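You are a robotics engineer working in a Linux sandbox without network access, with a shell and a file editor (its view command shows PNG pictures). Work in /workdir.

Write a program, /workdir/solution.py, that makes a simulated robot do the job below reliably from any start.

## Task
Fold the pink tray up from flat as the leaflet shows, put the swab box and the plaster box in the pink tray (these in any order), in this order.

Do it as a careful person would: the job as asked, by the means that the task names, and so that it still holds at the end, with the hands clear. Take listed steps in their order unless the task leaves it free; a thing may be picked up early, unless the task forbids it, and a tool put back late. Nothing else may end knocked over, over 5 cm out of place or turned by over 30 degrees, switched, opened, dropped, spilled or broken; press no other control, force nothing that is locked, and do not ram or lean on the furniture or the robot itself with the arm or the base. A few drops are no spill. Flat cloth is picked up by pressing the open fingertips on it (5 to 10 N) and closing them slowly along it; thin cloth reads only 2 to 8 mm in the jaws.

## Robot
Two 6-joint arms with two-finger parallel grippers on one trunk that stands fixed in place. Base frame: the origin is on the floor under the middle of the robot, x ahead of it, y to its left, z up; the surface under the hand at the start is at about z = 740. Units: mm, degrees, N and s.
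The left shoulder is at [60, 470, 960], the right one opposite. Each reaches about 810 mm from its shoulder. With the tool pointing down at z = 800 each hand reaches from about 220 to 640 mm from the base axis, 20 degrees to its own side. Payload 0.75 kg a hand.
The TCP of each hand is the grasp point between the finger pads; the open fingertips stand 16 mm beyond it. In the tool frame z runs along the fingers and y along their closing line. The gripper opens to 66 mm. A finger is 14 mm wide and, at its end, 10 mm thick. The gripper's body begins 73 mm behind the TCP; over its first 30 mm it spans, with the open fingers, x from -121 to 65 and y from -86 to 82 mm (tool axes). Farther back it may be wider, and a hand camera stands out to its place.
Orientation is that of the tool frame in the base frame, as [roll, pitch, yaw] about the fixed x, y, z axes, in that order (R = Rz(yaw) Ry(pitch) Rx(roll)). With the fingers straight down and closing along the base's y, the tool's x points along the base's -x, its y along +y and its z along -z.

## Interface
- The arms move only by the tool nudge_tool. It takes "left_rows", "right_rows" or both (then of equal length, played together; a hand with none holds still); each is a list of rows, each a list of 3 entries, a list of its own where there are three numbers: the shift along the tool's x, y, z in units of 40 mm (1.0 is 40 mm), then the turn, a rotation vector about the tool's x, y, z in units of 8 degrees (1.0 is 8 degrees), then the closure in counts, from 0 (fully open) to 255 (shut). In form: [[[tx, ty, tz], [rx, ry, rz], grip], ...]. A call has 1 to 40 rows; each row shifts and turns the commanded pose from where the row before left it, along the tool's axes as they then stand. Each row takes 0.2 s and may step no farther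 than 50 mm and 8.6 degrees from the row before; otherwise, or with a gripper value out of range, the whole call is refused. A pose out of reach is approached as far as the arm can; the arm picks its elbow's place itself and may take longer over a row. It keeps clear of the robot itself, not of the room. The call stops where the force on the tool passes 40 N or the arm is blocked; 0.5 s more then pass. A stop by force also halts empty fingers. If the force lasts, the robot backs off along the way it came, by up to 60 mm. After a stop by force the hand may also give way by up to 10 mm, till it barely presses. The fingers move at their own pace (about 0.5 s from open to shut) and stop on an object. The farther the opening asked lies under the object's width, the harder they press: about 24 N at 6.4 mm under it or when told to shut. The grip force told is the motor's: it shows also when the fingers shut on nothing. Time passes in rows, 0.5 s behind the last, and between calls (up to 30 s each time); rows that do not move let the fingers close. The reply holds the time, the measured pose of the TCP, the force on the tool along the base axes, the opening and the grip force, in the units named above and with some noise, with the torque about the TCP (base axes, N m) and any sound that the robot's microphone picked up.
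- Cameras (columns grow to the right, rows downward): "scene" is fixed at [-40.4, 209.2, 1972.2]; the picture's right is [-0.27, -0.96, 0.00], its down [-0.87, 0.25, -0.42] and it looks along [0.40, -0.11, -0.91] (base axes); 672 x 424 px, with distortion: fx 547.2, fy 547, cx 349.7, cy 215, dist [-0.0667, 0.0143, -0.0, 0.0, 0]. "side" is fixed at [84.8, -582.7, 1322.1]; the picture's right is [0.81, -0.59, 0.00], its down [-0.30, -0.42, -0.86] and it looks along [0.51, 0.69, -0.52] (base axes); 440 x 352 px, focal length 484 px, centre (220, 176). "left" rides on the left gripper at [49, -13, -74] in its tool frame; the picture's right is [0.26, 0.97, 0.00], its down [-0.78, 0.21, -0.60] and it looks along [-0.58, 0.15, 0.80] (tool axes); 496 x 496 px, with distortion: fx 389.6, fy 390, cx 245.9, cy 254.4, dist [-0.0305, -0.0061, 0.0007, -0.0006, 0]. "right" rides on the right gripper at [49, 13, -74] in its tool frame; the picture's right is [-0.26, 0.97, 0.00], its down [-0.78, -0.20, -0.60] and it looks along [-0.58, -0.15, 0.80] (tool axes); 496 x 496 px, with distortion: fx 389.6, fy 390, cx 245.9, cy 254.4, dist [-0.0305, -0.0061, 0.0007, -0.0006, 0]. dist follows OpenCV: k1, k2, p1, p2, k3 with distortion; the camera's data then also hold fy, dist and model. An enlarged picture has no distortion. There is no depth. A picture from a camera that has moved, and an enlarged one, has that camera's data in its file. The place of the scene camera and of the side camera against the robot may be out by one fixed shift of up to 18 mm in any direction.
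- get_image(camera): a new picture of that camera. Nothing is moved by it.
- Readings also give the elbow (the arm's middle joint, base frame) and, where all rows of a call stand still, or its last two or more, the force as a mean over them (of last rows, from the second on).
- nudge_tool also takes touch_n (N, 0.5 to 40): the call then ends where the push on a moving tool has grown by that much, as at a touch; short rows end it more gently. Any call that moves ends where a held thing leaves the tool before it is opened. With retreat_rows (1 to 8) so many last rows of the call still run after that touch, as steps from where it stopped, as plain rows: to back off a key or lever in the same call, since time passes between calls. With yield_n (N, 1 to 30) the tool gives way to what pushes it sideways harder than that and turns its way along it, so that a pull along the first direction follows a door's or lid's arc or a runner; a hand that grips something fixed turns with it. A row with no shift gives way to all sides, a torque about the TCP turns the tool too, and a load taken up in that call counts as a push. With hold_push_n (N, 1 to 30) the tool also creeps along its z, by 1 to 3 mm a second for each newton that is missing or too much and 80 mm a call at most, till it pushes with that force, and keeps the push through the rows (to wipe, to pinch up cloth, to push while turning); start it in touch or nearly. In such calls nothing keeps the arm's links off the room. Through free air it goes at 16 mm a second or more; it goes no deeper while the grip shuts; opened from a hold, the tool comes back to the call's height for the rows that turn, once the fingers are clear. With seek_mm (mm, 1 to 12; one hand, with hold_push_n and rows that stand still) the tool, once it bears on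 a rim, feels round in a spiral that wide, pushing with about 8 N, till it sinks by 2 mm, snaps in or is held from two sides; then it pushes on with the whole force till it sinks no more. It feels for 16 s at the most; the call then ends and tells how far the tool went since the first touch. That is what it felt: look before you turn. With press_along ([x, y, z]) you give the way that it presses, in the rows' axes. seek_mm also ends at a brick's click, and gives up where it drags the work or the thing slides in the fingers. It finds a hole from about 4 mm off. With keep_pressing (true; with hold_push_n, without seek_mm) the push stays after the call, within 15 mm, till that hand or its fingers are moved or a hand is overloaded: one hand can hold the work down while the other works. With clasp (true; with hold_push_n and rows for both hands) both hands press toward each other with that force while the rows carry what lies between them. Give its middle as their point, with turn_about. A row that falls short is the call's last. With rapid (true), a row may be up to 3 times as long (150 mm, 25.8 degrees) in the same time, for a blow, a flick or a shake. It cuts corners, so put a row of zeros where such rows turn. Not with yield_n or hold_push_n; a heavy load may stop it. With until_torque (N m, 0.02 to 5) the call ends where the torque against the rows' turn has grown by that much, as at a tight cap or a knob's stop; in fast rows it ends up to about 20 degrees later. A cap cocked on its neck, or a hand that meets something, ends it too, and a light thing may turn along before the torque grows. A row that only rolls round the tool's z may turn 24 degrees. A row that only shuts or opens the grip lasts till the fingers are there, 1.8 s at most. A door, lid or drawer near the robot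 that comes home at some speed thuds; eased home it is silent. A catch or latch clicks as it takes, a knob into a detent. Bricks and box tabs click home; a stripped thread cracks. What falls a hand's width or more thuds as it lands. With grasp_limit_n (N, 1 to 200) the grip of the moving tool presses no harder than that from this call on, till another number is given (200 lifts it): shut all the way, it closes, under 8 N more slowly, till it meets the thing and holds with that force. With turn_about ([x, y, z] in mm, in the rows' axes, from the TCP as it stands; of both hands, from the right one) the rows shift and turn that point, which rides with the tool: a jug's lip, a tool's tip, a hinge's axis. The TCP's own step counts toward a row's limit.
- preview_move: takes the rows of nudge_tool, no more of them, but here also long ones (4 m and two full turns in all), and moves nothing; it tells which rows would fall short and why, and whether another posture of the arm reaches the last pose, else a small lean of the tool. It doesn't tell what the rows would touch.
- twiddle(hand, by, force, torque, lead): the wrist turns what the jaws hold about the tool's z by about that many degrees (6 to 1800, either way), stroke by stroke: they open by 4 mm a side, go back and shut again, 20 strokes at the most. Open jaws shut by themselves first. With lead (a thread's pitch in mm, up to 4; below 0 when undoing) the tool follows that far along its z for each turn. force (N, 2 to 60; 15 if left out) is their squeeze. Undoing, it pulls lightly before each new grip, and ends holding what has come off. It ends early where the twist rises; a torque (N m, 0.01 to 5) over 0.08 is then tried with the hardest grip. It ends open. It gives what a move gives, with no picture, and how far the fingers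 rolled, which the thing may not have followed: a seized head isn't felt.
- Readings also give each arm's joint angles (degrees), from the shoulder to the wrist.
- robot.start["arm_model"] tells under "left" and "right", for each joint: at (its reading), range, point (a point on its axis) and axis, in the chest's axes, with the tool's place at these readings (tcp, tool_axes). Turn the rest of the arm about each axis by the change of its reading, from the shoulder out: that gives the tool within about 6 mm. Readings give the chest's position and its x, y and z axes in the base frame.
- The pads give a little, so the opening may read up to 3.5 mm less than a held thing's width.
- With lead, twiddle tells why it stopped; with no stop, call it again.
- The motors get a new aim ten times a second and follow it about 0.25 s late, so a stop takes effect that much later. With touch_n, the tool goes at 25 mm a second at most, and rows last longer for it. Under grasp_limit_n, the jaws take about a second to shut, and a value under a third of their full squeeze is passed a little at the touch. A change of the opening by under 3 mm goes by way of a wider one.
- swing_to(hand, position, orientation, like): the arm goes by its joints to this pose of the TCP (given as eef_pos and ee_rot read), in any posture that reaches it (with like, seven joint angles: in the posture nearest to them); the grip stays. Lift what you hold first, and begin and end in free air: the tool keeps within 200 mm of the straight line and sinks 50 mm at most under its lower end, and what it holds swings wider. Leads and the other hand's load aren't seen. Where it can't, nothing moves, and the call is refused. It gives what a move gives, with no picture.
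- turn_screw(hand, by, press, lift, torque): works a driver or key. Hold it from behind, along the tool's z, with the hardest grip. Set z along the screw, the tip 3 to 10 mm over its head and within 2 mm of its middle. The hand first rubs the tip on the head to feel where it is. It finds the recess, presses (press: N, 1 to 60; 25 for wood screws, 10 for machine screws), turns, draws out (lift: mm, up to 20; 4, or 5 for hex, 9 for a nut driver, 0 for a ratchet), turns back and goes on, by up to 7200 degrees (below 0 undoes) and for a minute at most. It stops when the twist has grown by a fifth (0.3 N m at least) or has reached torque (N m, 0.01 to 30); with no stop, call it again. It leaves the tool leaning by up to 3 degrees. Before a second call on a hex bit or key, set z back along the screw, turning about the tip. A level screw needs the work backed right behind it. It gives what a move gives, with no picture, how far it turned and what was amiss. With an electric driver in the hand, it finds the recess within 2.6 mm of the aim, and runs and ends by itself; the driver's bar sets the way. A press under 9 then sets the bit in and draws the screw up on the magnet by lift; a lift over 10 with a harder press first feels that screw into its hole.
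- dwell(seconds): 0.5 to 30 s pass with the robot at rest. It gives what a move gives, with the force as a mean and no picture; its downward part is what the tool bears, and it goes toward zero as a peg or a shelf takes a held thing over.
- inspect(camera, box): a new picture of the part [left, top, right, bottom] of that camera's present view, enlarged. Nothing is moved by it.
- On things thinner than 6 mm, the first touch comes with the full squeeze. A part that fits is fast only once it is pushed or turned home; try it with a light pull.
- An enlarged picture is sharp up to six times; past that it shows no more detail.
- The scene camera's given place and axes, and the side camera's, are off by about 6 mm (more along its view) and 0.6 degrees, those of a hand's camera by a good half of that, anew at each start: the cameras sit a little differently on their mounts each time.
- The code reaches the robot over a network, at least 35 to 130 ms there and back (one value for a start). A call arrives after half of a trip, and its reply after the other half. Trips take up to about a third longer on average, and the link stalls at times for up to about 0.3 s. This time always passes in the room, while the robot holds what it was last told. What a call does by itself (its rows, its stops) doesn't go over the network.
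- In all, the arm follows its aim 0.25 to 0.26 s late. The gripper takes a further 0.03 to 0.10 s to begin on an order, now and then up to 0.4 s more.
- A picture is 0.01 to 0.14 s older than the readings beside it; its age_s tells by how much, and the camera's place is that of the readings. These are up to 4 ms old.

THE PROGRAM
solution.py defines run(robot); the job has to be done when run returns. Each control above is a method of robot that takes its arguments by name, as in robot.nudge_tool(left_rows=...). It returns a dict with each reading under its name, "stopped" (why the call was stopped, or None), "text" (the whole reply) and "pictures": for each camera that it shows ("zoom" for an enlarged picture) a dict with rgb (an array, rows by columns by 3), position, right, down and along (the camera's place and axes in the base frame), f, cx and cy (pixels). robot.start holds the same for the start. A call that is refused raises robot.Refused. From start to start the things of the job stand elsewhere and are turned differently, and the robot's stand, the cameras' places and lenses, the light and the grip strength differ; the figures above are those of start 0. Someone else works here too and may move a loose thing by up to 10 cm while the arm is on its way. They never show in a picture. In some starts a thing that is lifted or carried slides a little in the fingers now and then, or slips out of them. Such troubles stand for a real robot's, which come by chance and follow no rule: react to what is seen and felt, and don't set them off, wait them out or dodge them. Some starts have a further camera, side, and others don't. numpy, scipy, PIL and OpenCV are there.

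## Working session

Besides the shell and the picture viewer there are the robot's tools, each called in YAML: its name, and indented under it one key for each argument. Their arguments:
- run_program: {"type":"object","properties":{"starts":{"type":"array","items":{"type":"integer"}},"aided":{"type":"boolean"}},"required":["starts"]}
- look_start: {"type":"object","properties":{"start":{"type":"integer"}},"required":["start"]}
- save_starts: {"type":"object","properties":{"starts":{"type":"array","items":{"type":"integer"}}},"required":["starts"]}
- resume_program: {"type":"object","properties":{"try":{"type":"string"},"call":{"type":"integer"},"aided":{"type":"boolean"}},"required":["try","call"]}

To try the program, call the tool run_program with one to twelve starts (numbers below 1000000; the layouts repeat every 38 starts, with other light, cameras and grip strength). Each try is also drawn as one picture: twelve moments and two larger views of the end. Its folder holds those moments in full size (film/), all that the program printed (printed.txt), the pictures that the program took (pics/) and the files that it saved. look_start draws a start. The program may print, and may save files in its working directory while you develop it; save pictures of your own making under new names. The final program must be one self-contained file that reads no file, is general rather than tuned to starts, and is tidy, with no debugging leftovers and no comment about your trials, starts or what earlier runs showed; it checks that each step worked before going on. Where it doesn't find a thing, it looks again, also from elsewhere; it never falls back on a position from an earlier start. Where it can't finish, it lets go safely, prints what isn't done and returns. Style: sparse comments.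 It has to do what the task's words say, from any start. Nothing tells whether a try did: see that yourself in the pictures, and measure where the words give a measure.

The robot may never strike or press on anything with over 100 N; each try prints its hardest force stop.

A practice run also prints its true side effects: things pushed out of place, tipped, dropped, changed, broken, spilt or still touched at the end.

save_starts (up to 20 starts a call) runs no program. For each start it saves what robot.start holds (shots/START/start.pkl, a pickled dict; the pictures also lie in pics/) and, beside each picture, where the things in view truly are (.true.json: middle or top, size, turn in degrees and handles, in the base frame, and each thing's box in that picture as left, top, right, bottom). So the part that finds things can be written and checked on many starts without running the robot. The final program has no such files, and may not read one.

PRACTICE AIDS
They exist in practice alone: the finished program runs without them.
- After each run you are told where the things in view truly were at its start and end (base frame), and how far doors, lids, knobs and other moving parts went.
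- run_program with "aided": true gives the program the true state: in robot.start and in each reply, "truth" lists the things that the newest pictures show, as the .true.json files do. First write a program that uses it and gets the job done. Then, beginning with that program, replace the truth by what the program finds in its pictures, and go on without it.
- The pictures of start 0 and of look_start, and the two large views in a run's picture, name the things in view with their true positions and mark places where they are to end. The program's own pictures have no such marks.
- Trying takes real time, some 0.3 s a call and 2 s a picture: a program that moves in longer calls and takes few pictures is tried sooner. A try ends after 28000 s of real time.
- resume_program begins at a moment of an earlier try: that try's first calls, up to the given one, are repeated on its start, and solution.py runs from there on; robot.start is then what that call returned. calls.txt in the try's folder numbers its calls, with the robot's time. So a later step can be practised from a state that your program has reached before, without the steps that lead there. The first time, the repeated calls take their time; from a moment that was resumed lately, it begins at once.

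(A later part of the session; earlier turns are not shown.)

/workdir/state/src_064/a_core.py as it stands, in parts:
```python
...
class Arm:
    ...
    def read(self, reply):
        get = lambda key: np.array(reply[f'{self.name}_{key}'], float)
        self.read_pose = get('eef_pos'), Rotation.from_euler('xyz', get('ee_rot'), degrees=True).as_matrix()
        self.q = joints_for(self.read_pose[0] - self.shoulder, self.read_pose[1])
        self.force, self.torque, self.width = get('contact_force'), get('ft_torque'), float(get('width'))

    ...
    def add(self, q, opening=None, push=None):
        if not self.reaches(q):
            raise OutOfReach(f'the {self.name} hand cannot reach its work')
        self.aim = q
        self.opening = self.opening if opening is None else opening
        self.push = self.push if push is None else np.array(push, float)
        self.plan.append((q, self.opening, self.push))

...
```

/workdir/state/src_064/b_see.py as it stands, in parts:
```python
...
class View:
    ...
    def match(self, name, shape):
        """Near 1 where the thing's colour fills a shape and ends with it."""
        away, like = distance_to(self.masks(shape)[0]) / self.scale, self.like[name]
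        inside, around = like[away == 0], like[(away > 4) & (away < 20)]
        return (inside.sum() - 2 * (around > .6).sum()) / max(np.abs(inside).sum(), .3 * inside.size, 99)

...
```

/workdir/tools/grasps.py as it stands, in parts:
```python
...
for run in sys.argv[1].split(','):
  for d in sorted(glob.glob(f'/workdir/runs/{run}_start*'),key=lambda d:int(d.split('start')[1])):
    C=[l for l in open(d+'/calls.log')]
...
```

```bash
cd /workdir && for s in 144 145 25; do echo "== $s"; n=$(grep -m1 -E "lift_flap" runs/064_start$s/log.txt | cut -d- -f1); awk -v n=$n '$1>=n && $1<=n+42' runs/064_start$s/calls.log | grep -v -E " (park|from_hand|hold):" | sed -E 's/\| \[[^]]*\] /| /' | cut -c1-150 | head -26; grep -E "FLAP" runs/064_start$s/log.txt; done
```

```text
== 144
253 lift_edge:902 l[-211 0 79] e[-1 -1 -2] F[2 2 -0] w0 | [88 87 90 88 90 89 0 0 0 0 0 0]
254 lift_edge:906 l[-207 3 1] e[1 1 2] F[8 10 -13] w0 | [88 87 90 88 90 89 0 0 0 0 0 0]
255 lift_edge:912 l[-203 2 2] e[-2 1 0] F[14 2 -4] w0 r[-13 2 6] e[-2 2 1] F[-2 -2 -18] w0 | [88 87 90 88 90 89 0 0 0 0 0 0]
256 lift_edge:917 l[-191 2 33] e[4 1 0] F[4 -3 1] w0 | [88 87 90 88 90 89 -0 15 28 0 0 0]
257 lift_edge:917 l[-166 -2 64] e[1 -3 -4] F[2 2 1] w0 | [88 87 90 88 90 89 21 15 40 0 0 0]
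258 lift_edge:919 l[-157 -0 71] e[1 -2 -1] F[2 2 -1] w0 | [88 87 90 88 90 89 5 -2 15 0 0 0]
259 lift_flap:1012 l[-187 -1 82] e[1 -3 -3] F[0 1 3] w0 | [88 87 90 88 90 89 5 -2 15 0 0 0]
269 roll_flap:1036 l[-212 0 82] e[-1 1 -1] F[2 2 -1] w0 | [88 87 90 88 90 89 5 -1 15 0 0 0]
270 roll_flap:1039 l[-197 -3 5] e[-4 -2 -2] F[6 2 -2] w0 | [88 87 90 88 90 89 -0 3 23 0 0 0]
271 roll_flap:1045 l[-178 3 62] e[-4 1 -2] F[3 2 -1] w66 | [88 87 90 88 90 89 31 14 56 0 0 0]
272 roll_along:1028 l[-143 3 68] e[1 2 -2] F[1 0 -0] w66 | [88 87 90 88 90 89 62 13 57 0 0 0]
274 roll_along:1028 l[-116 3 63] e[-1 2 -2] F[3 3 -2] w66 | [88 87 90 88 90 89 85 11 53 0 0 0]
275 roll_along:1028 l[-108 2 62] e[-5 1 -1] F[4 3 -1] w66 | [88 87 90 88 90 89 91 14 59 0 0 0]
276 roll_along:1028 l[-95 2 48] e[-0 1 -1] F[3 3 -2] w60 | [88 87 90 88 90 89 90 15 86 0 0 0]
277 roll_along:1028 l[-86 2 38] e[0 0 -1] F[4 3 -2] w40 | [88 87 90 88 90 89 90 14 105 0 0 0]
278 roll_along:1028 l[-84 2 30] e[1 0 -0] F[2 3 -3] w28 | [88 87 90 88 90 89 90 13 120 0 0 0]
279 roll_along:1028 l[-85 3 21] e[-3 2 0] F[5 3 -4] w24 | [88 87 91 88 91 89 90 11 136 0 0 0]
280 let_go:828 l[-84 1 85] e[-1 -1 -5] F[1 0 2] w66 | [88 87 89 88 89 89 50 4 68 0 0 0]
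281 let_go:828 r[44 -0 78] e[5 -2 -12] F[0 -0 2] w0 | [88 87 89 88 89 89 50 4 68 0 0 0]
292 slide_box:1133 r[230 98 39] e[1 0 -3] F[0 -0 -3] w0 | [88 87 89 88 89 89 50 4 68 0 0 0] [560 295 758 131 0] [504 -176 758 23 0]
293 press:839 r[230 99 38] e[1 1 -0] F[1 -1 -16] w0 | [88 87 89 88 89 89 50 4 68 0 0 0] [560 295 758 131 0] [504 -176 758 23 0]
    FLAP 273 [55 60 11] true [62 13 57] d[1.6 -0.8]
== 145
204 lift_edge:902 l[-213 0 79] e[-2 -1 -2] F[2 2 -0] w0 | [88 88 91 87 90 87 0 0 0 0 0 0]
205 lift_edge:906 l[-209 3 2] e[-1 2 3] F[5 10 -12] w0 | [88 88 91 87 90 87 0 0 0 0 0 0]
206 lift_edge:912 l[-205 2 3] e[-4 1 1] F[12 1 -1] w0 r[-12 5 7] e[-1 5 2] F[-1 -3 -24] w0 | [88 88 91 87 90 87 1 0 0 0 0 0]
207 lift_edge:917 l[-191 2 35] e[5 1 2] F[4 -3 0] w0 | [88 88 91 87 90 87 -0 15 31 0 0 0]
208 lift_edge:917 l[-167 -2 65] e[-0 -3 -4] F[2 1 2] w0 | [88 88 91 87 90 87 22 13 40 0 0 0]
209 lift_edge:919 l[-158 -0 72] e[1 -2 -0] F[2 2 2] w0 | [88 88 91 87 90 87 6 -1 17 0 0 0]
210 lift_flap:1012 l[-187 -1 83] e[1 -2 -2] F[-0 -0 2] w0 | [88 88 91 87 90 87 6 -1 17 0 0 0]
217 roll_flap:1036 l[-209 1 81] e[0 2 -2] F[1 3 -1] w0 | [88 88 91 87 90 87 6 -1 17 0 0 0]
218 roll_flap:1039 l[-195 -2 7] e[-4 -1 -2] F[4 4 -1] w0 | [88 88 91 87 90 87 2 2 23 0 0 0]
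219 roll_flap:1045 l[-178 2 62] e[-4 0 -2] F[3 1 -0] w66 | [88 88 91 87 90 87 33 14 51 0 0 0]
220 roll_along:1028 l[-143 3 68] e[0 2 -1] F[1 1 -1] w66 | [88 88 91 87 90 87 63 13 51 0 0 0]
222 roll_along:1028 l[-116 3 64] e[-1 2 -1] F[2 2 -2] w66 | [88 88 91 87 90 87 86 12 49 0 0 0]
223 roll_along:1028 l[-108 2 61] e[-4 1 -1] F[4 1 -2] w66 | [88 88 91 87 90 87 91 16 59 0 0 0]
224 roll_along:1028 l[-97 2 49] e[-2 1 0] F[3 3 -3] w59 | [88 88 91 87 90 87 90 18 83 0 0 0]
225 roll_along:1028 l[-88 2 39] e[-1 0 -0] F[2 3 -4] w39 | [88 88 91 87 90 87 90 17 106 0 0 0]
226 roll_along:1028 l[-85 2 30] e[0 1 -1] F[3 2 -3] w28 | [88 88 91 87 90 87 87 15 122 0 0 0]
227 roll_along:1028 l[-84 3 20] e[-1 2 -1] F[4 3 -3] w24 | [88 88 90 87 90 87 90 14 135 0 0 0]
228 let_go:828 l[-85 -0 86] e[-2 -2 -4] F[0 -1 2] w66 | [88 88 89 87 89 87 50 6 68 0 0 0]
229 let_go:828 r[43 4 75] e[6 0 -15] F[0 0 2] w0 | [88 88 89 87 89 87 49 6 68 0 0 0]
239 close_flap:1066 l[-102 2 28] e[-1 0 -1] F[-1 -0 -2] w66 | [88 88 89 87 89 87 49 6 68 0 0 0]
240 close_flap:1069 l[-65 0 39] e[-3 -1 -3] F[4 3 -1] w66 | [88 88 89 87 89 87 85 6 68 0 0 0]
241 close_flap:1073 l[-82 0 42] e[-2 -1 -2] F[2 3 -1] w30 | [88 87 91 87 90 87 88 10 100 0 0 0]
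242 roll_along:1028 l[-83 2 30] e[-1 1 -0] F[1 0 -3] w24 | [88 87 91 87 90 87 90 12 126 0 0 0]
243 roll_along:1028 l[-84 2 20] e[-1 1 -1] F[3 3 -2] w24 | [88 87 91 87 90 87 90 13 136 0 0 0]
244 roll_along:1028 l[-84 3 9] e[-2 1 -2] F[2 1 -3] w22 | [88 87 90 87 90 87 90 15 141 0 0 0]
    FLAP 221 [55 52 11] true [63 13 51] d[0.4 -3.6]
== 25
248 lift_edge:902 l[-210 0 80] e[-0 -1 -1] F[2 4 -0] w0 | [88 88 89 90 87 90 0 0 0 0 0 -0]
249 lift_edge:906 l[-208 1 1] e[-1 -1 2] F[8 10 -13] w0 | [88 88 89 90 87 90 0 0 0 0 0 -0]
250 lift_edge:912 l[-203 1 1] e[-2 -1 -0] F[15 6 -10] w0 r[-12 4 6] e[-1 4 2] F[-4 0 -19] w0 | [88 88 89 90 87 90 0 0 0 0 0 -0]
251 lift_edge:917 l[-193 1 30] e[2 -1 -2] F[6 -2 0] w0 | [88 88 89 90 87 90 0 0 0 -0 15 23]
252 lift_edge:917 l[-167 -2 63] e[0 -3 -4] F[0 1 2] w0 | [88 88 89 90 87 90 0 0 0 0 -0 9]
253 lift_edge:919 l[-159 -0 70] e[0 -2 -1] F[2 2 -0] w0 | [88 88 89 90 87 90 0 0 0 0 -0 9]
254 lift_flap:1012 l[-188 -2 82] e[-0 -3 -3] F[1 -0 3] w0 | [88 88 89 90 87 90 0 0 0 0 -0 9]
261 lift_edge:902 l[-212 2 80] e[-2 1 -1] F[2 3 0] w0 | [88 88 89 90 87 90 0 0 0 0 -0 9]
262 lift_edge:906 l[-209 2 1] e[-2 1 2] F[5 9 -10] w0 | [88 88 89 90 87 90 0 0 0 0 -0 9]
263 lift_edge:912 l[-204 1 1] e[-3 0 0] F[14 6 -7] w0 r[-13 4 6] e[-2 4 2] F[2 -3 -21] w0 | [88 88 89 90 87 90 0 0 0 -0 -0 9]
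264 lift_edge:917 l[-190 1 29] e[3 0 -2] F[3 -1 1] w0 | [88 88 89 90 87 90 0 0 0 0 16 33]
265 lift_edge:917 l[-163 -1 61] e[-2 -2 -2] F[2 2 1] w0 | [88 88 89 90 87 90 0 0 0 24 18 39]
266 lift_edge:919 l[-160 0 64] e[-1 -1 -1] F[3 3 0] w0 | [88 88 89 90 87 90 0 0 0 26 18 40]
267 lift_flap:1012 l[-187 0 83] e[1 -1 -2] F[1 0 2] w0 | [88 88 89 90 87 90 0 0 0 7 5 18]
274 roll_flap:1036 l[-208 -1 80] e[-0 0 -4] F[2 3 0] w0 | [88 88 89 90 87 90 0 0 0 7 5 18]
275 roll_flap:1039 l[-194 -1 13] e[-5 0 -2] F[4 3 -2] w0 | [88 88 89 90 87 90 0 0 0 -0 10 28]
276 roll_flap:1045 l[-178 3 63] e[-4 2 -1] F[4 2 -1] w66 | [88 88 89 90 87 90 0 0 0 36 19 44]
277 roll_along:1028 l[-145 3 70] e[-2 2 0] F[0 0 -0] w66 | [88 88 89 90 87 90 0 0 0 67 17 39]
279 roll_along:1028 l[-117 3 64] e[-1 2 -0] F[2 3 -2] w66 | [88 88 89 90 87 90 0 0 0 90 16 37]
280 roll_along:1028 l[-110 2 61] e[-5 1 -1] F[5 3 -1] w65 | [88 88 89 90 87 90 0 0 0 91 27 48]
281 roll_along:1028 l[-97 2 47] e[-2 1 -2] F[4 3 -2] w58 | [88 88 89 90 87 90 0 0 0 91 48 53]
282 roll_along:1028 l[-86 2 38] e[1 0 -1] F[3 3 -2] w39 | [88 88 89 90 87 90 0 0 0 90 62 54]
283 roll_along:1028 l[-85 3 32] e[-0 2 1] F[5 3 -5] w27 | [88 88 89 90 87 90 0 0 0 90 74 56]
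284 roll_along:1028 l[-87 4 22] e[-4 3 0] F[8 6 -7] w24 | [88 88 89 93 87 93 0 0 0 91 91 56]
286 move:294 r[38 4 6] e[0 4 2] F[6 -5 -14] w0 | [88 88 89 90 87 90 0 0 0 90 101 56]
286 roll_along:1028 l[-88 3 10] e[1 -0 0] F[1 3 -0] w23 | [88 88 89 90 87 90 0 0 0 90 101 56]
    FLAP 278 [58 46 11] true [0 0 0] d[3.2 -1.0]
    FLAP 320 [52 62 11] true [89 90 90] d[1.7 -1.4]
```

```bash
cd /workdir && s=23; awk '$1>=305 && $1<=372' runs/064_start$s/calls.log | grep -v -E " (park|from_hand|hold):" | cut -c1-150 | head -44; grep -A14 "^305-" runs/064_start$s/log.txt | cut -c1-160; grep FLAP runs/064_start$s/log.txt
```

```text
307 roll_flap:1036 r[213 2 80] e[3 2 -4] F[-2 2 0] w0 | [409 117 -92] [87 88 90 89 90 91 89 88 92 5 15 -0]
308 roll_flap:1039 r[194 1 4] e[3 1 -3] F[-4 2 -2] w0 | [409 117 -92] [87 88 90 89 90 91 89 88 92 5 15 -0]
309 roll_flap:1045 r[179 5 61] e[5 3 -3] F[-6 3 0] w66 | [409 117 -92] [87 88 90 89 90 91 89 88 92 26 55 11]
310 roll_along:1028 r[146 4 67] e[3 2 -3] F[-4 1 -0] w66 | [409 117 -92] [87 88 90 89 90 91 89 88 92 54 60 10]
312 roll_along:1028 r[115 5 64] e[2 3 -1] F[-6 2 -2] w66 | [409 117 -92] [87 88 90 89 90 91 89 88 92 80 56 8]
313 roll_along:1028 r[104 4 62] e[3 2 -1] F[-6 3 -2] w66 | [409 117 -93] [87 88 90 90 90 91 89 88 92 88 63 10]
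314 roll_along:1028 r[95 4 46] e[1 2 -2] F[-1 0 -2] w60 | [409 117 -92] [87 88 90 90 90 91 89 88 92 90 89 9]
315 roll_along:1028 r[86 2 34] e[-0 -0 -3] F[1 -3 -2] w41 | [409 117 -92] [87 88 90 90 90 90 89 88 92 88 101 22]
316 roll_along:1028 r[83 1 25] e[-0 -1 -4] F[9 -4 2] w29 | [409 117 -92] [87 88 90 89 90 90 89 88 92 89 101 40]
317 roll_along:1028 r[81 1 15] e[-0 -1 -4] F[6 -3 1] w25 | [409 117 -92] [87 88 90 90 90 90 89 88 92 89 101 51]
318 roll_along:1028 r[82 -0 8] e[-0 -2 -1] F[-9 6 -0] w23 | [409 117 -92] [87 88 90 90 90 90 89 88 92 89 101 57]
319 pinch_flap:1088 r[90 -1 11] e[0 -3 -1] F[15 -6 2] w8 | [409 116 -92] [87 88 90 90 90 90 89 88 92 90 73 105]
320 pinch_flap:1090 r[91 -1 13] e[1 -3 0] F[7 -3 11] w8 | [408 115 -92] [87 88 90 90 90 90 89 88 92 90 73 105]
321 pinch_flap:1091 r[91 -1 11] e[-0 0 -2] F[10 -7 0] w8 | [408 115 -92] [87 88 90 90 90 90 89 88 92 90 73 105]
322 pinch_flap:1093 r[91 -1 11] e[-0 0 2] F[1 -0 -15] w8 | [408 115 -92] [87 88 90 90 90 90 89 88 92 90 74 104]
323 pinch_flap:1095 r[91 -2 11] e[-0 -1 -0] F[-0 -0 -1] w10 | [408 115 -92] [87 88 90 90 90 90 89 88 92 90 74 104]
324 pinch_flap:1088 r[90 2 13] e[-0 0 1] F[2 -1 -10] w8 | [409 116 -92] [87 88 90 90 90 90 89 88 92 90 72 106]
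325 pinch_flap:1091 r[90 2 13] e[0 -0 0] F[-1 2 3] w8 | [409 116 -92] [87 88 90 90 90 90 89 88 92 90 73 106]
326 pinch_flap:1093 r[90 2 13] e[0 0 2] F[5 -3 -16] w8 | [409 116 -92] [87 88 90 90 90 90 89 88 92 90 73 106]
327 pinch_flap:1095 r[92 0 13] e[1 -2 -0] F[-0 2 2] w10 | [409 116 -92] [87 88 90 90 90 90 89 88 92 89 74 102]
328 pinch_flap:1088 r[90 3 13] e[0 1 1] F[10 -6 -0] w8 | [409 116 -92] [87 88 90 90 90 90 89 87 92 90 73 106]
329 pinch_flap:1090 r[90 3 13] e[0 1 0] F[9 -5 5] w8 | [409 116 -92] [87 88 90 90 90 90 89 87 92 90 72 106]
330 pinch_flap:1091 r[90 3 13] e[-0 0 0] F[10 -5 0] w8 | [409 116 -92] [87 88 90 90 90 90 89 87 92 90 72 106]
331 pinch_flap:1093 r[90 3 13] e[-0 0 2] F[6 -2 -23] w8 | [409 116 -92] [87 88 90 90 90 90 89 87 92 90 73 105]
332 pinch_flap:1095 r[91 2 13] e[1 -1 0] F[-0 0 -1] w11 | [409 116 -92] [87 88 90 90 90 90 89 87 92 90 73 105]
333 pinch_flap:1098 r[80 6 28] e[-2 3 7] F[-6 5 -1] w66 | [409 116 -92] [87 88 90 90 90 90 89 87 92 90 73 105]
334 pinch_flap:1100 r[85 -0 80] e[2 -3 -5] F[-1 -0 2] w66 | [409 116 -92] [87 88 90 90 90 90 89 87 92 90 73 105]
340 seat_tabs:1106 r[87 4 52] e[1 4 1] F[3 -3 -3] w0 | [408 117 -92] [87 88 90 90 90 90 89 87 92 90 73 106]
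341 press:839 r[87 4 52] e[1 4 0] F[4 -6 -20] w0 | [408 117 -92] [87 88 90 90 90 90 89 87 92 90 74 104]
342 seat_tabs:1109 r[87 4 52] e[1 4 -0] F[4 -3 -19] w0 | [408 117 -92] [87 88 90 90 90 90 89 87 92 90 75 104]
343 seat_tabs:1111 r[90 4 70] e[2 -0 -5] F[-0 0 1] w0 | [409 117 -92] [87 88 90 90 90 90 89 87 92 90 74 104]
347 seat_tabs:1106 r[85 35 51] e[1 5 0] F[-6 5 -9] w0 | [409 117 -92] [87 88 90 90 90 90 89 87 92 90 73 105]
348 press:839 r[86 35 51] e[2 5 0] F[-5 3 -17] w0 | [409 117 -92] [87 88 90 90 90 90 89 87 92 90 75 104]
349 seat_tabs:1109 r[86 35 51] e[2 5 0] F[-5 3 -19] w0 | [409 117 -92] [87 88 90 90 90 90 89 87 92 90 75 104]
350 seat_tabs:1111 r[89 34 65] e[3 -1 -10] F[-1 -0 2] w0 | [410 118 -92] [87 88 90 90 90 90 89 87 92 90 74 104]
354 seat_tabs:1106 r[84 -25 51] e[-0 5 -0] F[2 -0 -11] w0 | [410 118 -92] [87 88 90 90 90 90 89 87 92 90 73 105]
355 press:839 r[84 -25 51] e[0 5 0] F[-6 3 -20] w0 | [410 118 -92] [87 88 90 90 90 90 89 87 92 90 74 104]
356 seat_tabs:1109 r[84 -25 51] e[0 5 0] F[-7 2 -18] w0 | [410 118 -92] [87 88 90 90 90 90 89 87 92 90 74 104]
357 seat_tabs:1111 r[88 -27 65] e[4 -2 -10] F[0 -0 2] w0 | [410 117 -92] [87 88 90 90 90 90 89 87 92 90 74 104]
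361 seat_tabs:1106 r[81 5 51] e[-1 5 -0] F[1 -0 -14] w0 | [410 117 -92] [87 88 90 90 90 90 89 87 92 91 73 105]
362 press:839 r[81 5 49] e[-1 5 -1] F[2 -2 -24] w0 | [410 117 -92] [87 88 90 90 90 90 89 87 92 90 75 103]
363 seat_tabs:1109 r[92 -2 15] e[10 -2 -35] F[2 -2 -5] w0 | [408 96 -92] [87 88 90 90 90 90 89 87 92 89 74 104]
364 seat_tabs:1111 r[94 -2 66] e[2 0 -9] F[2 -0 2] w0 | [408 94 -92] [87 88 90 90 90 90 89 87 92 89 74 102]
369 seat_tabs:1106 r[87 3 52] e[-1 3 1] F[-7 3 -8] w0 | [409 95 -92] [87 88 90 90 90 90 89 87 92 90 73 103]
305-334 t964 roll_flap right  ROW^90 RWT^101 RIW^106
    see [404 136 -91] d[-4.5 18.6 0.5] true[87 88 90 90 90 90 89 87 92 90 74 105] 10:+6 11:-56 m0.97 
339-343 t992 seat_tabs right 86 0 14  
    see [404 136 -92] d[-4.8 18.7 0.3] true[87 88 90 90 90 90 89 87 92 90 74 104] 11:-55 m0.97 
346-350 t1013 seat_tabs right 84 30 18  
    see [406 136 -92] d[-4.3 18.4 0.1] true[87 88 90 90 90 90 89 87 92 90 74 104] 3:-7 5:-4 10:-19 11:+19 m0.97 
353-357 t1035 seat_tabs right 84 -30 18  
    see [406 136 -92] d[-4.3 19.2 0.4] true[87 88 90 90 90 90 89 87 92 90 74 104] 0:+2 3:-7 5:-7 10:-8 11:+19 m0.97 
360-364 t1057 seat_tabs right 82 0 24  
    see [404 113 -92] d[-4.3 18.8 0.4] true[87 88 90 90 90 90 89 87 92 89 74 102] 0:+2 3:-7 5:-8 10:+20 11:-48 m0.97 
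    see [404 113 -92] d[-4.3 18.8 0.3] true[87 88 90 90 90 90 89 87 92 89 74 102] 3:-8 5:-6 10:+14 11:-48 m0.97 
368-372 t1080 seat_tabs right 88 0 24  
    see [405 113 -92] d[-3.6 19.3 0.2] true[87 88 90 90 90 90 89 87 92 89 74 102] 3:-8 5:-8 10:-23 11:+21 m0.97 
The tabs of one side were not heard to click home.
    see [405 113 -92] d[-3.6 19.3 0.2] true[87 88 90 90 90 90 89 87 92 89 74 102] 10:+14 11:-10 m0.97 
    FLAP 269 [55 59 11] true [60 55 10] d[0.2 1.7]
    FLAP 311 [52 60 11] true [54 60 10] d[1.2 -1.0]
```

```bash
cd /workdir && cat > tools/flaplift.py <<'E'
"""flaplift.py RUNS : state at preload, at 24 deg and at the end of each flap lift"""
import sys,glob,re,numpy as np
rows=[]
for run in sys.argv[1:]:
  for d in sorted(glob.glob(f'/workdir/runs/{run}_start*')):
    C=[l for l in open(d+'/calls.log')]; k=0; seen=set()
    for l in open(d+'/log.txt'):
        m=re.match(r'(\d+)-(\d+) t\d+ lift_flap (\w+) (\d+)',l)
        if not m: continue
        a,b=int(m[1]),int(m[2]); h=m[3][0]; s=1 if h=='r' else -1; first=h not in seen; seen.add(h)
        L=[c for c in C if a<int(c.split()[0])<=b and 'lift_edge' in c]
        if len(L)<5: continue
        def get(c):
            v=re.search(h+r'\[([^]]*)\] e\[([^]]*)\] F\[([^]]*)\]',c); p,e,F=(np.array(x.split(),float) for x in v.groups())
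            A=np.array(re.findall(r'\[([^]]*)\]',c.split('|')[1])[1].split(),float); return p,e,F,A
        G=[get(c) for c in L[2:5]]; i=6 if np.ptp([g[3][6:9] for g in G],axis=0).max()>np.ptp([g[3][9:12] for g in G],axis=0).max() else 9
        rows.append((len(seen),not first,d.split('/')[-1].replace('_start','/'),h,m[4],*[f"u{s*p[0]:.0f} z{p[2]:.0f} e{s*e[0]:+.0f},{e[2]:+.0f} F{-s*F[0]:.0f},{F[2]:.0f} {A[i]:.0f}/{A[i+1]:.0f}/{A[i+2]:.0f}".replace('-0','0') for p,e,F,A in G]))
for r in sorted(rows): print(r[0],'re' if r[1] else '',*r[2:5],'|',' | '.join(r[5:7]),'|',r[7].split()[-1])
E
python3 tools/flaplift.py 063 064
```

```text
1  063/115 r 9 | u201 z2 e0,+1 F13,-3 0/1/0 | u192 z33 e-3,+0 F5,2 5/16/15 | 23/32/15
1  063/128 r 9 | u201 z2 e+0,0 F12,-2 0/0/0 | u194 z32 e-1,-1 F5,2 7/12/12 | 25/27/14
1  063/157 r 9 | u201 z2 e0,+0 F10,-3 0/0/0 | u193 z33 e-2,-1 F6,1 5/14/14 | 0/5/-2
1  063/16 r 9 | u200 z2 e-1,0 F10,0 0/0/0 | u192 z32 e-3,-1 F4,1 5/14/14 | 21/30/15
1  063/17 l 9 | u201 z2 e0,+1 F12,-1 0/0/0 | u191 z32 e-4,-1 F5,2 0/21/18 | 0/5/2
1  063/18 l 9 | u202 z3 e+1,+1 F11,-1 1/0/0 | u194 z32 e-1,-1 F5,1 4/15/14 | 0/5/-2
1  063/19 l 9 | u202 z1 e+1,+0 F12,-6 0/0/0 | u193 z32 e-3,+0 F5,0 3/19/15 | 22/34/16
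1  063/196 r 9 | u199 z1 e-2,0 F11,-3 0/0/0 | u192 z32 e-4,-1 F4,2 7/12/12 | 26/23/14
1  063/20 l 9 | u203 z2 e+2,+0 F14,-5 0/0/0 | u192 z33 e-4,0 F5,0 0/17/25 | 23/18/31
1  063/203 l 9 | u202 z1 e+1,+1 F11,-2 0/0/0 | u192 z32 e-3,-1 F5,1 0/17/22 | 0/1/6
1  063/239 l 9 | u201 z4 e0,+2 F11,-1 1/0/0 | u190 z33 e-5,+0 F4,1 0/24/16 | 0/7/0
1  064/144 l 9 | u203 z2 e+2,+0 F14,-4 0/0/0 | u191 z33 e-4,+0 F4,1 0/15/28 | 21/15/40
1  064/145 l 9 | u205 z3 e+4,+1 F12,-1 1/0/0 | u191 z35 e-5,+2 F4,0 0/15/31 | 22/13/40
1  064/184 l 9 | u201 z2 e-1,+1 F10,-1 1/0/0 | u193 z31 e-3,-1 F4,1 5/14/14 | 21/35/14
1  064/21 r 9 | u200 z2 e-1,+0 F11,-4 0/0/0 | u193 z31 e-2,-1 F5,1 6/13/12 | 23/27/14
1  064/223 l 9 | u200 z2 e-1,+0 F9,-2 0/0/0 | u192 z31 e-4,-2 F5,1 4/15/15 | 21/32/15
1  064/224 l 9 | u199 z3 e-3,+1 F9,-1 0/0/0 | u192 z32 e-4,-2 F4,1 7/12/11 | 22/26/14
1  064/23 l 9 | u200 z3 e-1,+1 F11,-1 0/0/0 | u192 z34 e-3,+1 F5,1 5/15/15 | 0/5/-2
1  064/24 l 9 | u202 z2 e+1,+1 F12,-2 0/0/0 | u194 z31 e-2,-2 F5,2 3/17/15 | 18/36/15
1  064/25 l 9 | u203 z1 e+2,0 F15,-10 0/0/0 | u193 z30 e-2,-2 F6,0 0/15/23 | 0/0/9
1  064/26 l 9 | u202 z3 e+1,+1 F13,-1 1/0/0 | u192 z33 e-3,-1 F5,1 0/18/21 | 0/5/6
1  064/27 l 9 | u200 z1 e-1,+0 F10,-2 0/0/0 | u193 z31 e-2,-2 F5,2 4/14/14 | 22/30/15
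1  064/35 l 9 | u199 z4 e-2,+2 F11,-2 0/0/0 | u192 z32 e-3,-2 F4,1 5/13/12 | 0/2/-2
1 re 063/157 r 7 | u201 z2 e0,+0 F9,-4 0/5/-1 | u193 z30 e-1,-3 F3,2 5/19/9 | 22/33/14
1 re 063/17 l 7 | u199 z3 e-1,+1 F8,-2 0/6/3 | u191 z30 e-3,-3 F2,3 7/18/12 | 23/28/18
1 re 063/18 l 7 | u199 z2 e-2,+0 F8,-2 0/5/-1 | u193 z30 e-2,-3 F3,2 7/16/8 | 24/27/14
1 re 063/203 l 7 | u203 z1 e+2,+0 F10,-3 0/1/7 | u192 z29 e-1,-3 F4,1 3/16/24 | 24/21/31
1 re 063/239 l 7 | u201 z2 e+0,+1 F10,-2 0/7/1 | u190 z30 e-3,-3 F3,2 3/25/14 | 24/34/16
1 re 064/23 l 7 | u200 z3 e-1,+1 F8,-2 0/6/-1 | u191 z32 e-3,0 F3,2 6/20/10 | 24/31/14
1 re 064/25 l 7 | u204 z1 e+3,+0 F14,-7 0/0/9 | u190 z29 e-3,-2 F3,1 0/16/33 | 24/18/39
1 re 064/26 l 7 | u201 z2 e+1,+0 F9,-5 0/5/6 | u189 z30 e-2,-2 F2,3 5/19/20 | 26/28/25
1 re 064/35 l 7 | u199 z3 e-2,+1 F6,-1 0/2/-1 | u193 z30 e-2,-3 F3,3 8/11/8 | 23/27/14
2  063/115 l 9 | u200 z2 e-1,+0 F13,-6 0/0/0 | u195 z29 e0,-4 F4,1 7/9/9 | 17/36/14
2  063/128 l 9 | u199 z2 e-2,+0 F8,-3 1/0/0 | u193 z29 e-2,-4 F4,2 7/10/10 | 23/27/14
2  063/157 l 9 | u200 z2 e-1,+0 F10,-3 0/0/0 | u195 z29 e0,-4 F5,2 8/10/9 | 22/28/14
2  063/16 l 9 | u198 z2 e-3,+0 F9,-4 0/0/0 | u194 z27 e-2,-6 F3,2 8/8/7 | 19/31/14
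2  063/17 r 9 | u198 z2 e-3,+0 F9,-5 0/0/0 | u195 z25 e0,-8 F2,2 8/6/5 | 15/35/15
2  063/18 r 9 | u199 z2 e-2,+0 F11,-5 0/0/0 | u195 z27 e+0,-6 F5,2 8/8/7 | 20/28/14
2  063/19 r 9 | u198 z2 e-3,+0 F11,-6 0/0/0 | u193 z27 e-2,-7 F4,1 6/9/9 | 17/32/14
2  063/196 l 9 | u200 z2 e-1,+0 F10,-5 0/0/0 | u194 z31 e-2,-3 F4,1 8/10/10 | 23/27/14
2  063/20 r 9 | u202 z2 e+1,+0 F11,-2 0/0/0 | u196 z29 e+0,-4 F5,2 5/12/12 | 20/34/14
2  063/203 r 9 | u200 z2 e0,+0 F14,-4 0/0/0 | u194 z30 e-1,-3 F4,2 5/12/12 | 19/34/14
2  063/239 r 9 | u201 z2 e0,+1 F12,-6 0/0/0 | u198 z22 e+3,-11 F3,2 5/7/7 | 13/41/15
2  064/184 r 9 | u200 z2 e0,+0 F12,-8 0/0/0 | u196 z26 e+1,-7 F4,2 7/8/8 | 17/33/14
2  064/21 l 9 | u200 z2 e-1,+0 F12,-6 0/0/0 | u194 z31 e-1,-2 F4,2 8/10/10 | 19/29/14
2  064/223 r 9 | u199 z2 e-2,+0 F11,-4 0/0/0 | u195 z26 e0,-8 F4,2 7/8/7 | 18/33/14
2  064/224 r 9 | u199 z2 e-2,+0 F11,-5 0/0/0 | u194 z27 e-1,-6 F4,1 6/9/9 | 18/33/14
2  064/23 r 9 | u198 z2 e-3,+0 F10,-3 0/0/0 | u194 z26 e-1,-7 F3,2 8/8/7 | 19/29/15
2  064/24 r 9 | u198 z3 e-3,+0 F10,-3 0/0/0 | u194 z28 e-1,-5 F3,3 10/7/6 | 21/27/14
2  064/25 r 9 | u201 z2 e+0,+0 F12,-2 0/0/0 | u196 z27 e+1,-7 F4,2 7/9/9 | 20/33/14
2  064/26 r 9 | u198 z2 e-3,+0 F10,-5 0/0/0 | u194 z25 e-1,-8 F3,2 6/8/7 | 19/30/14
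2  064/27 r 9 | u199 z2 e-2,0 F12,-6 0/0/0 | u195 z26 e0,-7 F4,1 7/8/8 | 18/34/14
2  064/35 r 9 | u199 z2 e-2,0 F9,-3 0/0/0 | u195 z27 e-1,-6 F4,2 8/8/8 | 20/29/14
2 re 063/17 r 7 | u199 z2 e0,+0 F8,-5 1/12/-1 | u192 z23 e+2,-8 F2,2 5/25/6 | 16/47/13
```

```bash
cd /workdir && cat > tools/pinch.py <<'E'
"""pinch.py RUNS : the end of each roll and the pinches"""
import sys,glob,re,numpy as np
for run in sys.argv[1:]:
  for d in sorted(glob.glob(f'/workdir/runs/{run}_start*')):
    C=[l for l in open(d+'/calls.log')]; T=open(d+'/log.txt').read(); clicks=[int(x) for x in re.findall(r'TEXT (\d+) .*click',T)]
    for m in re.finditer(r'(\d+)-(\d+) t\d+ roll_flap (\w+)(.*)',T):
        a,b=int(m[1]),int(m[2]); h=m[3][0]; s=1 if h=='r' else -1
        L=[c for c in C if a<int(c.split()[0])<=b and re.search(r'(roll_along|pinch_flap):\d+ '+h,c)]
        k=[i for i,c in enumerate(L) if 'pinch' in c]
        if not k or 'FAILED' in m[4]: continue
        def get(c):
            v=re.search(h+r'\[([^]]*)\] e\[([^]]*)\] F\[([^]]*)\] w(\d+)',c); p,e,F=(np.array(x.split(),float) for x in v.groups()[:3])
            A=np.array(re.findall(r'\[([^]]*)\]',c.split('|')[1])[1].split(),float); return p,e,F,A,v[4],int(c.split()[0])
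        i=6 if np.abs(get(L[-1])[3][6:9]-get(L[0])[3][6:9]).max()>20 else 9
        G=[get(c) for c in L[k[0]-1:k[0]+1]]; ck=[c-G[1][5] for c in clicks if a<c<=b]
        print(d.split('/')[-1].replace('_start','/'),h,*[f"u{s*p[0]:.0f} z{p[2]:.0f} F{s*F[0]:.0f},{F[2]:.0f} w{w} {A[i]:.0f}/{A[i+1]:.0f}/{A[i+2]:.0f} |".replace('-0','0') for p,e,F,A,w,n in G],'walls',*G[0][3][:2].astype(int),'click',*ck,'n',len(k))
E
python3 tools/pinch.py 062 063 064
```

```text
062/10 l u86 z10 F0,-4 w23 90/104/53 | u94 z10 F3,6 w6 90/72/108 | walls 88 88 click 2 n 6
062/10 r u82 z12 F4,-1 w23 89/101/55 | u90 z8 F5,0 w10 90/73/104 | walls 88 88 click 3 n 7
062/12 l u83 z8 F2,-2 w22 90/104/54 | u91 z9 F6,5 w6 90/73/107 | walls 87 88 click 2 n 6
062/12 r u85 z10 F-1,1 w23 89/101/56 | u92 z11 F4,4 w6 90/72/108 | walls 86 88 click 2 n 6
062/15 r u85 z12 F-2,-5 w20 90/104/55 | u92 z12 F6,2 w6 90/72/108 | walls 87 88 click 2 n 6
062/15 l u82 z14 F0,0 w23 90/103/52 | u89 z15 F4,0 w6 90/73/107 | walls 87 87 click 2 n 6
062/2 r u83 z9 F0,-3 w23 90/104/55 | u92 z10 F7,0 w6 90/73/107 | walls 87 88 click 10 n 14
062/2 l u82 z7 F4,-2 w26 90/103/54 | u90 z7 F8,6 w6 90/73/108 | walls 87 88 click 6 n 10
062/28 r u86 z10 F-2,-4 w21 90/104/55 | u94 z12 F4,5 w6 90/73/107 | walls 87 88 click 2 n 6
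062/28 l u86 z12 F1,0 w23 90/102/54 | u93 z12 F3,3 w6 90/73/108 | walls 87 88 click 6 n 10
062/29 l u85 z11 F0,-4 w23 90/102/55 | u93 z11 F3,6 w6 90/72/108 | walls 88 88 click 2 n 6
062/29 r u84 z4 F4,-1 w23 90/103/56 | u92 z6 F6,0 w6 90/72/108 | walls 88 88 click 2 n 6
062/7 l u86 z12 F0,0 w23 90/101/54 | u92 z13 F2,0 w6 90/72/108 | walls 86 86 click 4 n 10
062/8 r u83 z9 F-2,-2 w23 90/104/54 | u92 z10 F5,6 w6 90/72/108 | walls 88 88 click 2 n 6
062/8 l u83 z10 F1,-2 w26 90/103/52 | u92 z11 F6,5 w6 90/74/107 | walls 88 88 click 6 n 10
063/115 r u83 z10 F1,-2 w23 90/103/53 | u92 z12 F5,5 w6 90/72/108 | walls 87 88 click 2 n 6
063/128 r u86 z11 F0,-1 w23 90/103/53 | u91 z12 F3,0 w6 90/72/108 | walls 87 88 click 2 n 6
063/157 r u83 z10 F1,-2 w24 90/103/54 | u91 z11 F7,4 w6 90/73/107 | walls 88 88 click 2 n 6
063/16 r u84 z10 F1,-2 w26 90/104/53 | u91 z11 F6,0 w6 90/73/107 | walls 88 88 click 6 n 10
063/16 l u82 z11 F-2,-4 w23 90/104/52 | u90 z12 F10,0 w5 90/73/108 | walls 88 88 click 6 n 10
063/17 l u85 z9 F-4,-4 w22 90/104/55 | u94 z11 F3,6 w6 90/73/107 | walls 88 88 click 2 n 6
063/17 r u83 z5 F-1,1 w23 90/104/55 | u92 z5 F6,6 w6 90/72/108 | walls 88 88 click 2 n 6
063/18 l u82 z11 F1,-4 w23 90/103/53 | u91 z11 F7,6 w6 90/72/108 | walls 88 88 click 2 n 6
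063/18 r u84 z12 F-1,0 w23 90/104/52 | u91 z13 F6,1 w6 90/73/107 | walls 88 88 click 6 n 10
063/19 l u86 z11 F-1,-4 w24 90/103/51 | u95 z12 F3,4 w6 90/72/108 | walls 88 88 click 6 n 10
063/19 r u82 z13 F-2,-5 w23 90/104/51 | u90 z13 F8,1 w6 90/73/107 | walls 88 88 click 6 n 10
063/196 r u82 z10 F2,-2 w23 90/102/55 | u90 z11 F9,0 w6 90/72/109 | walls 88 88 click 2 n 6
063/196 l u83 z11 F1,1 w23 90/103/53 | u91 z13 F5,4 w6 90/73/107 | walls 88 88 click 2 n 6
063/20 l u86 z21 F1,-2 w24 90/103/46 | u88 z19 F-5,-22 w14 91/90/73 | walls 88 88 click 7 n 11
063/20 r u84 z11 F1,0 w23 90/104/54 | u91 z12 F2,2 w6 90/73/108 | walls 88 88 click 2 n 6
063/203 l u87 z10 F1,-1 w23 90/103/54 | u94 z11 F-1,4 w6 90/72/108 | walls 87 88 click 6 n 10
063/203 r u83 z8 F-2,-3 w23 90/104/55 | u92 z9 F10,3 w5 90/73/107 | walls 87 88 click 6 n 10
063/239 l u86 z9 F1,-2 w26 90/103/52 | u94 z10 F1,5 w6 90/73/108 | walls 87 88 click 2 n 6
063/239 r u84 z9 F-6,3 w25 88/89/67 | u92 z7 F3,-2 w9 90/73/103 | walls 87 88 click n 15
064/184 r u83 z10 F-3,-7 w24 90/103/53 | u92 z10 F2,4 w6 90/73/107 | walls 86 88 click 2 n 6
064/21 r u82 z12 F-1,-4 w23 90/104/52 | u91 z13 F6,5 w6 90/72/108 | walls 88 88 click 2 n 6
064/21 l u83 z8 F2,-3 w23 89/101/57 | u91 z9 F9,0 w6 90/72/108 | walls 88 87 click 2 n 6
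064/223 l u82 z12 F0,-3 w22 90/104/53 | u90 z12 F6,4 w6 90/73/108 | walls 88 88 click 6 n 10
064/223 r u83 z15 F-1,0 w23 90/102/53 | u89 z16 F3,0 w6 90/73/107 | walls 88 88 click 6 n 10
064/224 l u86 z13 F-3,-5 w23 90/104/50 | u95 z14 F3,2 w6 90/73/107 | walls 88 89 click 2 n 6
064/224 r u83 z9 F0,-4 w22 90/104/55 | u91 z10 F11,4 w6 90/73/107 | walls 88 89 click 2 n 6
064/23 l u84 z7 F-1,-4 w22 89/102/58 | u92 z9 F5,5 w6 90/73/107 | walls 87 89 click 6 n 10
064/23 r u82 z8 F-9,0 w23 89/101/57 | u90 z11 F15,2 w8 90/73/105 | walls 87 88 click n 16
064/24 l u85 z13 F-1,0 w23 90/104/51 | u92 z14 F1,1 w6 90/76/104 | walls 89 87 click 2 n 6
064/24 r u81 z9 F2,-2 w26 90/103/52 | u90 z10 F6,7 w6 90/72/108 | walls 89 87 click 2 n 6
064/25 l u88 z10 F-1,0 w23 90/101/56 | u94 z11 F2,-1 w6 90/72/108 | walls 88 88 click 6 n 10
064/25 r u82 z9 F0,-3 w23 90/102/55 | u90 z10 F9,6 w5 90/72/109 | walls 88 88 click 6 n 10
064/26 l u84 z7 F2,-2 w23 90/104/56 | u92 z8 F6,0 w6 90/73/108 | walls 87 88 click 6 n 10
064/26 r u83 z10 F3,0 w22 90/103/55 | u91 z12 F6,3 w6 90/73/107 | walls 87 87 click 6 n 10
064/27 l u82 z8 F0,-1 w23 90/104/55 | u90 z10 F7,0 w6 90/73/108 | walls 87 88 click 6 n 10
064/27 r u85 z9 F-2,-2 w26 90/103/54 | u92 z9 F1,0 w6 90/77/104 | walls 87 88 click 2 n 6
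064/35 l u83 z10 F1,-3 w23 90/104/53 | u91 z11 F8,6 w6 90/74/107 | walls 88 88 click 2 n 6
064/35 r u83 z10 F-2,-3 w22 90/104/54 | u91 z9 F9,0 w6 90/73/107 | walls 88 88 click 2 n 6
```

```bash
cd /workdir && ls runs/064_start23 | head; sed -n 319,322p runs/064_start23/calls.txt | cut -c1-400; grep -A8 -E "roll_flap right" runs/063_start239/log.txt | cut -c1-140; n=$(grep -E "roll_flap right" runs/063_start239/log.txt | cut -d- -f1); awk -v n=$n '$1>=n+10 && $1<=n+45' runs/063_start239/calls.log | grep -v -E " (park|from_hand|hold):" | sed -E 's/\| \[[^]]*\] /| /'| cut -c1-150
```

```text
calls.log
calls.txt
film
film.png
log.txt
pics
printed.txt
solution.py
319 932.7 s nudge_tool
320 934.6 s nudge_tool
321 935.8 s nudge_tool
322 938.3 s nudge_tool
270-299 t901 roll_flap right  ROW^90 RWT^102 RIW^107
    see [427 118 -92] d[21.3 -3.4 0.0] true[87 88 90 90 90 90 89 89 90 89 86 93] 1:+2 3:-6 5:-5 10:+14 11:-38 m0.97 
  TEXT 305 heard: click, click None
303-308 t930 seat_tabs right 86 0 14  
    see [426 115 -92] d[20.8 -2.8 -0.3] true[87 88 90 90 90 90 89 89 90 89 90 90] 3:-7 5:-5 10:+5 11:-35 m0.97 
    see [426 114 -92] d[20.7 -4.0 -0.7] true[87 88 90 90 90 90 89 89 90 89 90 90]  m0.97 
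    boxes [593 163 -51 54 86 36] m0.97 d[2 -0 -0] z758 t0 [566 -37 3 54 86 36] m0.98 d[0 -0 -1] z758 t0
    hover d[-1.4 0.0 0.3] m0.99
pack: FORCED drop
280 roll_along:995 r[85 1 27] e[1 -1 -8] F[7 -4 -1] w43 | [87 88 90 89 90 90 89 90 90 88 102 26]
281 roll_along:995 r[86 -1 10] e[3 -3 -17] F[10 -5 2] w30 | [87 88 90 90 90 90 89 90 90 89 101 51]
282 roll_along:995 r[84 -0 5] e[2 -2 -11] F[6 -5 1] w26 | [87 88 90 90 90 90 89 90 90 89 101 53]
283 roll_along:995 r[84 4 9] e[2 2 -0] F[-6 4 3] w25 | [87 88 90 89 90 89 89 90 90 88 89 67]
285 move:294 l[-38 -0 6] e[0 -0 2] F[-2 -3 -14] w0 | [87 88 90 90 90 90 89 90 90 90 73 103]
285 pinch_flap:1054 r[92 2 7] e[0 0 -0] F[3 -2 -2] w9 | [87 88 90 90 90 90 89 90 90 90 73 103]
286 pinch_flap:1056 r[92 2 17] e[2 -0 4] F[-7 6 11] w9 | [87 88 90 90 90 90 89 90 90 89 71 105]
287 pinch_flap:1057 r[94 -0 8] e[2 -2 -9] F[13 -7 -1] w7 | [87 88 90 90 90 90 89 90 90 90 72 107]
288 pinch_flap:1059 r[93 -0 7] e[-1 0 1] F[6 -2 -16] w8 | [87 88 90 90 90 90 89 90 90 90 74 105]
289 pinch_flap:1061 r[93 -1 7] e[0 -1 0] F[-6 5 0] w10 | [87 88 90 90 90 90 89 90 90 90 73 105]
290 pinch_flap:1054 r[93 2 8] e[3 0 -4] F[-5 4 -1] w7 | [87 88 90 90 90 90 89 90 90 90 74 106]
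291 pinch_flap:1057 r[93 3 8] e[-0 0 0] F[9 -6 -0] w8 | [87 88 90 90 90 90 89 90 90 90 73 106]
292 pinch_flap:1059 r[93 3 7] e[-0 0 1] F[5 -2 -17] w8 | [87 88 90 90 90 90 89 89 90 90 77 102]
293 pinch_flap:1061 r[93 2 4] e[0 -1 -3] F[-4 3 0] w10 | [87 88 90 90 90 90 89 89 90 90 79 100]
294 pinch_flap:1054 r[93 1 8] e[3 -1 -4] F[-2 2 0] w7 | [87 88 90 90 90 90 89 89 90 89 80 99]
295 pinch_flap:1057 r[93 2 8] e[-0 0 0] F[11 -5 -2] w8 | [87 88 90 90 90 90 89 89 90 89 80 99]
296 pinch_flap:1059 r[93 2 7] e[-0 0 1] F[-3 3 -18] w8 | [87 88 90 90 90 90 89 89 90 89 84 95]
297 pinch_flap:1061 r[92 3 7] e[-1 1 -0] F[-0 -0 -2] w10 | [87 88 90 90 90 90 89 89 90 89 86 93]
298 pinch_flap:1064 r[85 0 17] e[0 -2 1] F[-7 4 -1] w66 | [87 88 90 90 90 90 89 89 90 89 86 93]
299 pinch_flap:1066 r[87 -2 78] e[2 -3 -7] F[1 -1 3] w66 | [87 88 90 90 90 90 89 89 90 89 86 93]
304 seat_tabs:1072 r[85 4 53] e[-1 4 2] F[1 -1 0] w0 | [87 88 90 90 90 90 89 89 90 89 86 93]
305 press:807 r[90 4 50] e[4 4 -3] F[3 -5 -20] w0 | [87 88 90 90 90 90 89 89 90 90 90 90]
306 press:807 r[86 4 50] e[0 3 0] F[5 -3 -22] w0 | [87 88 90 90 90 90 89 89 90 90 90 90]
307 seat_tabs:1075 r[86 4 50] e[0 3 0] F[5 -3 -21] w0 | [87 88 90 90 90 90 89 89 90 90 90 90]
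308 seat_tabs:1077 r[89 3 72] e[3 -0 -3] F[-0 0 3] w0 | [87 88 90 90 90 90 89 89 90 89 90 90]
```

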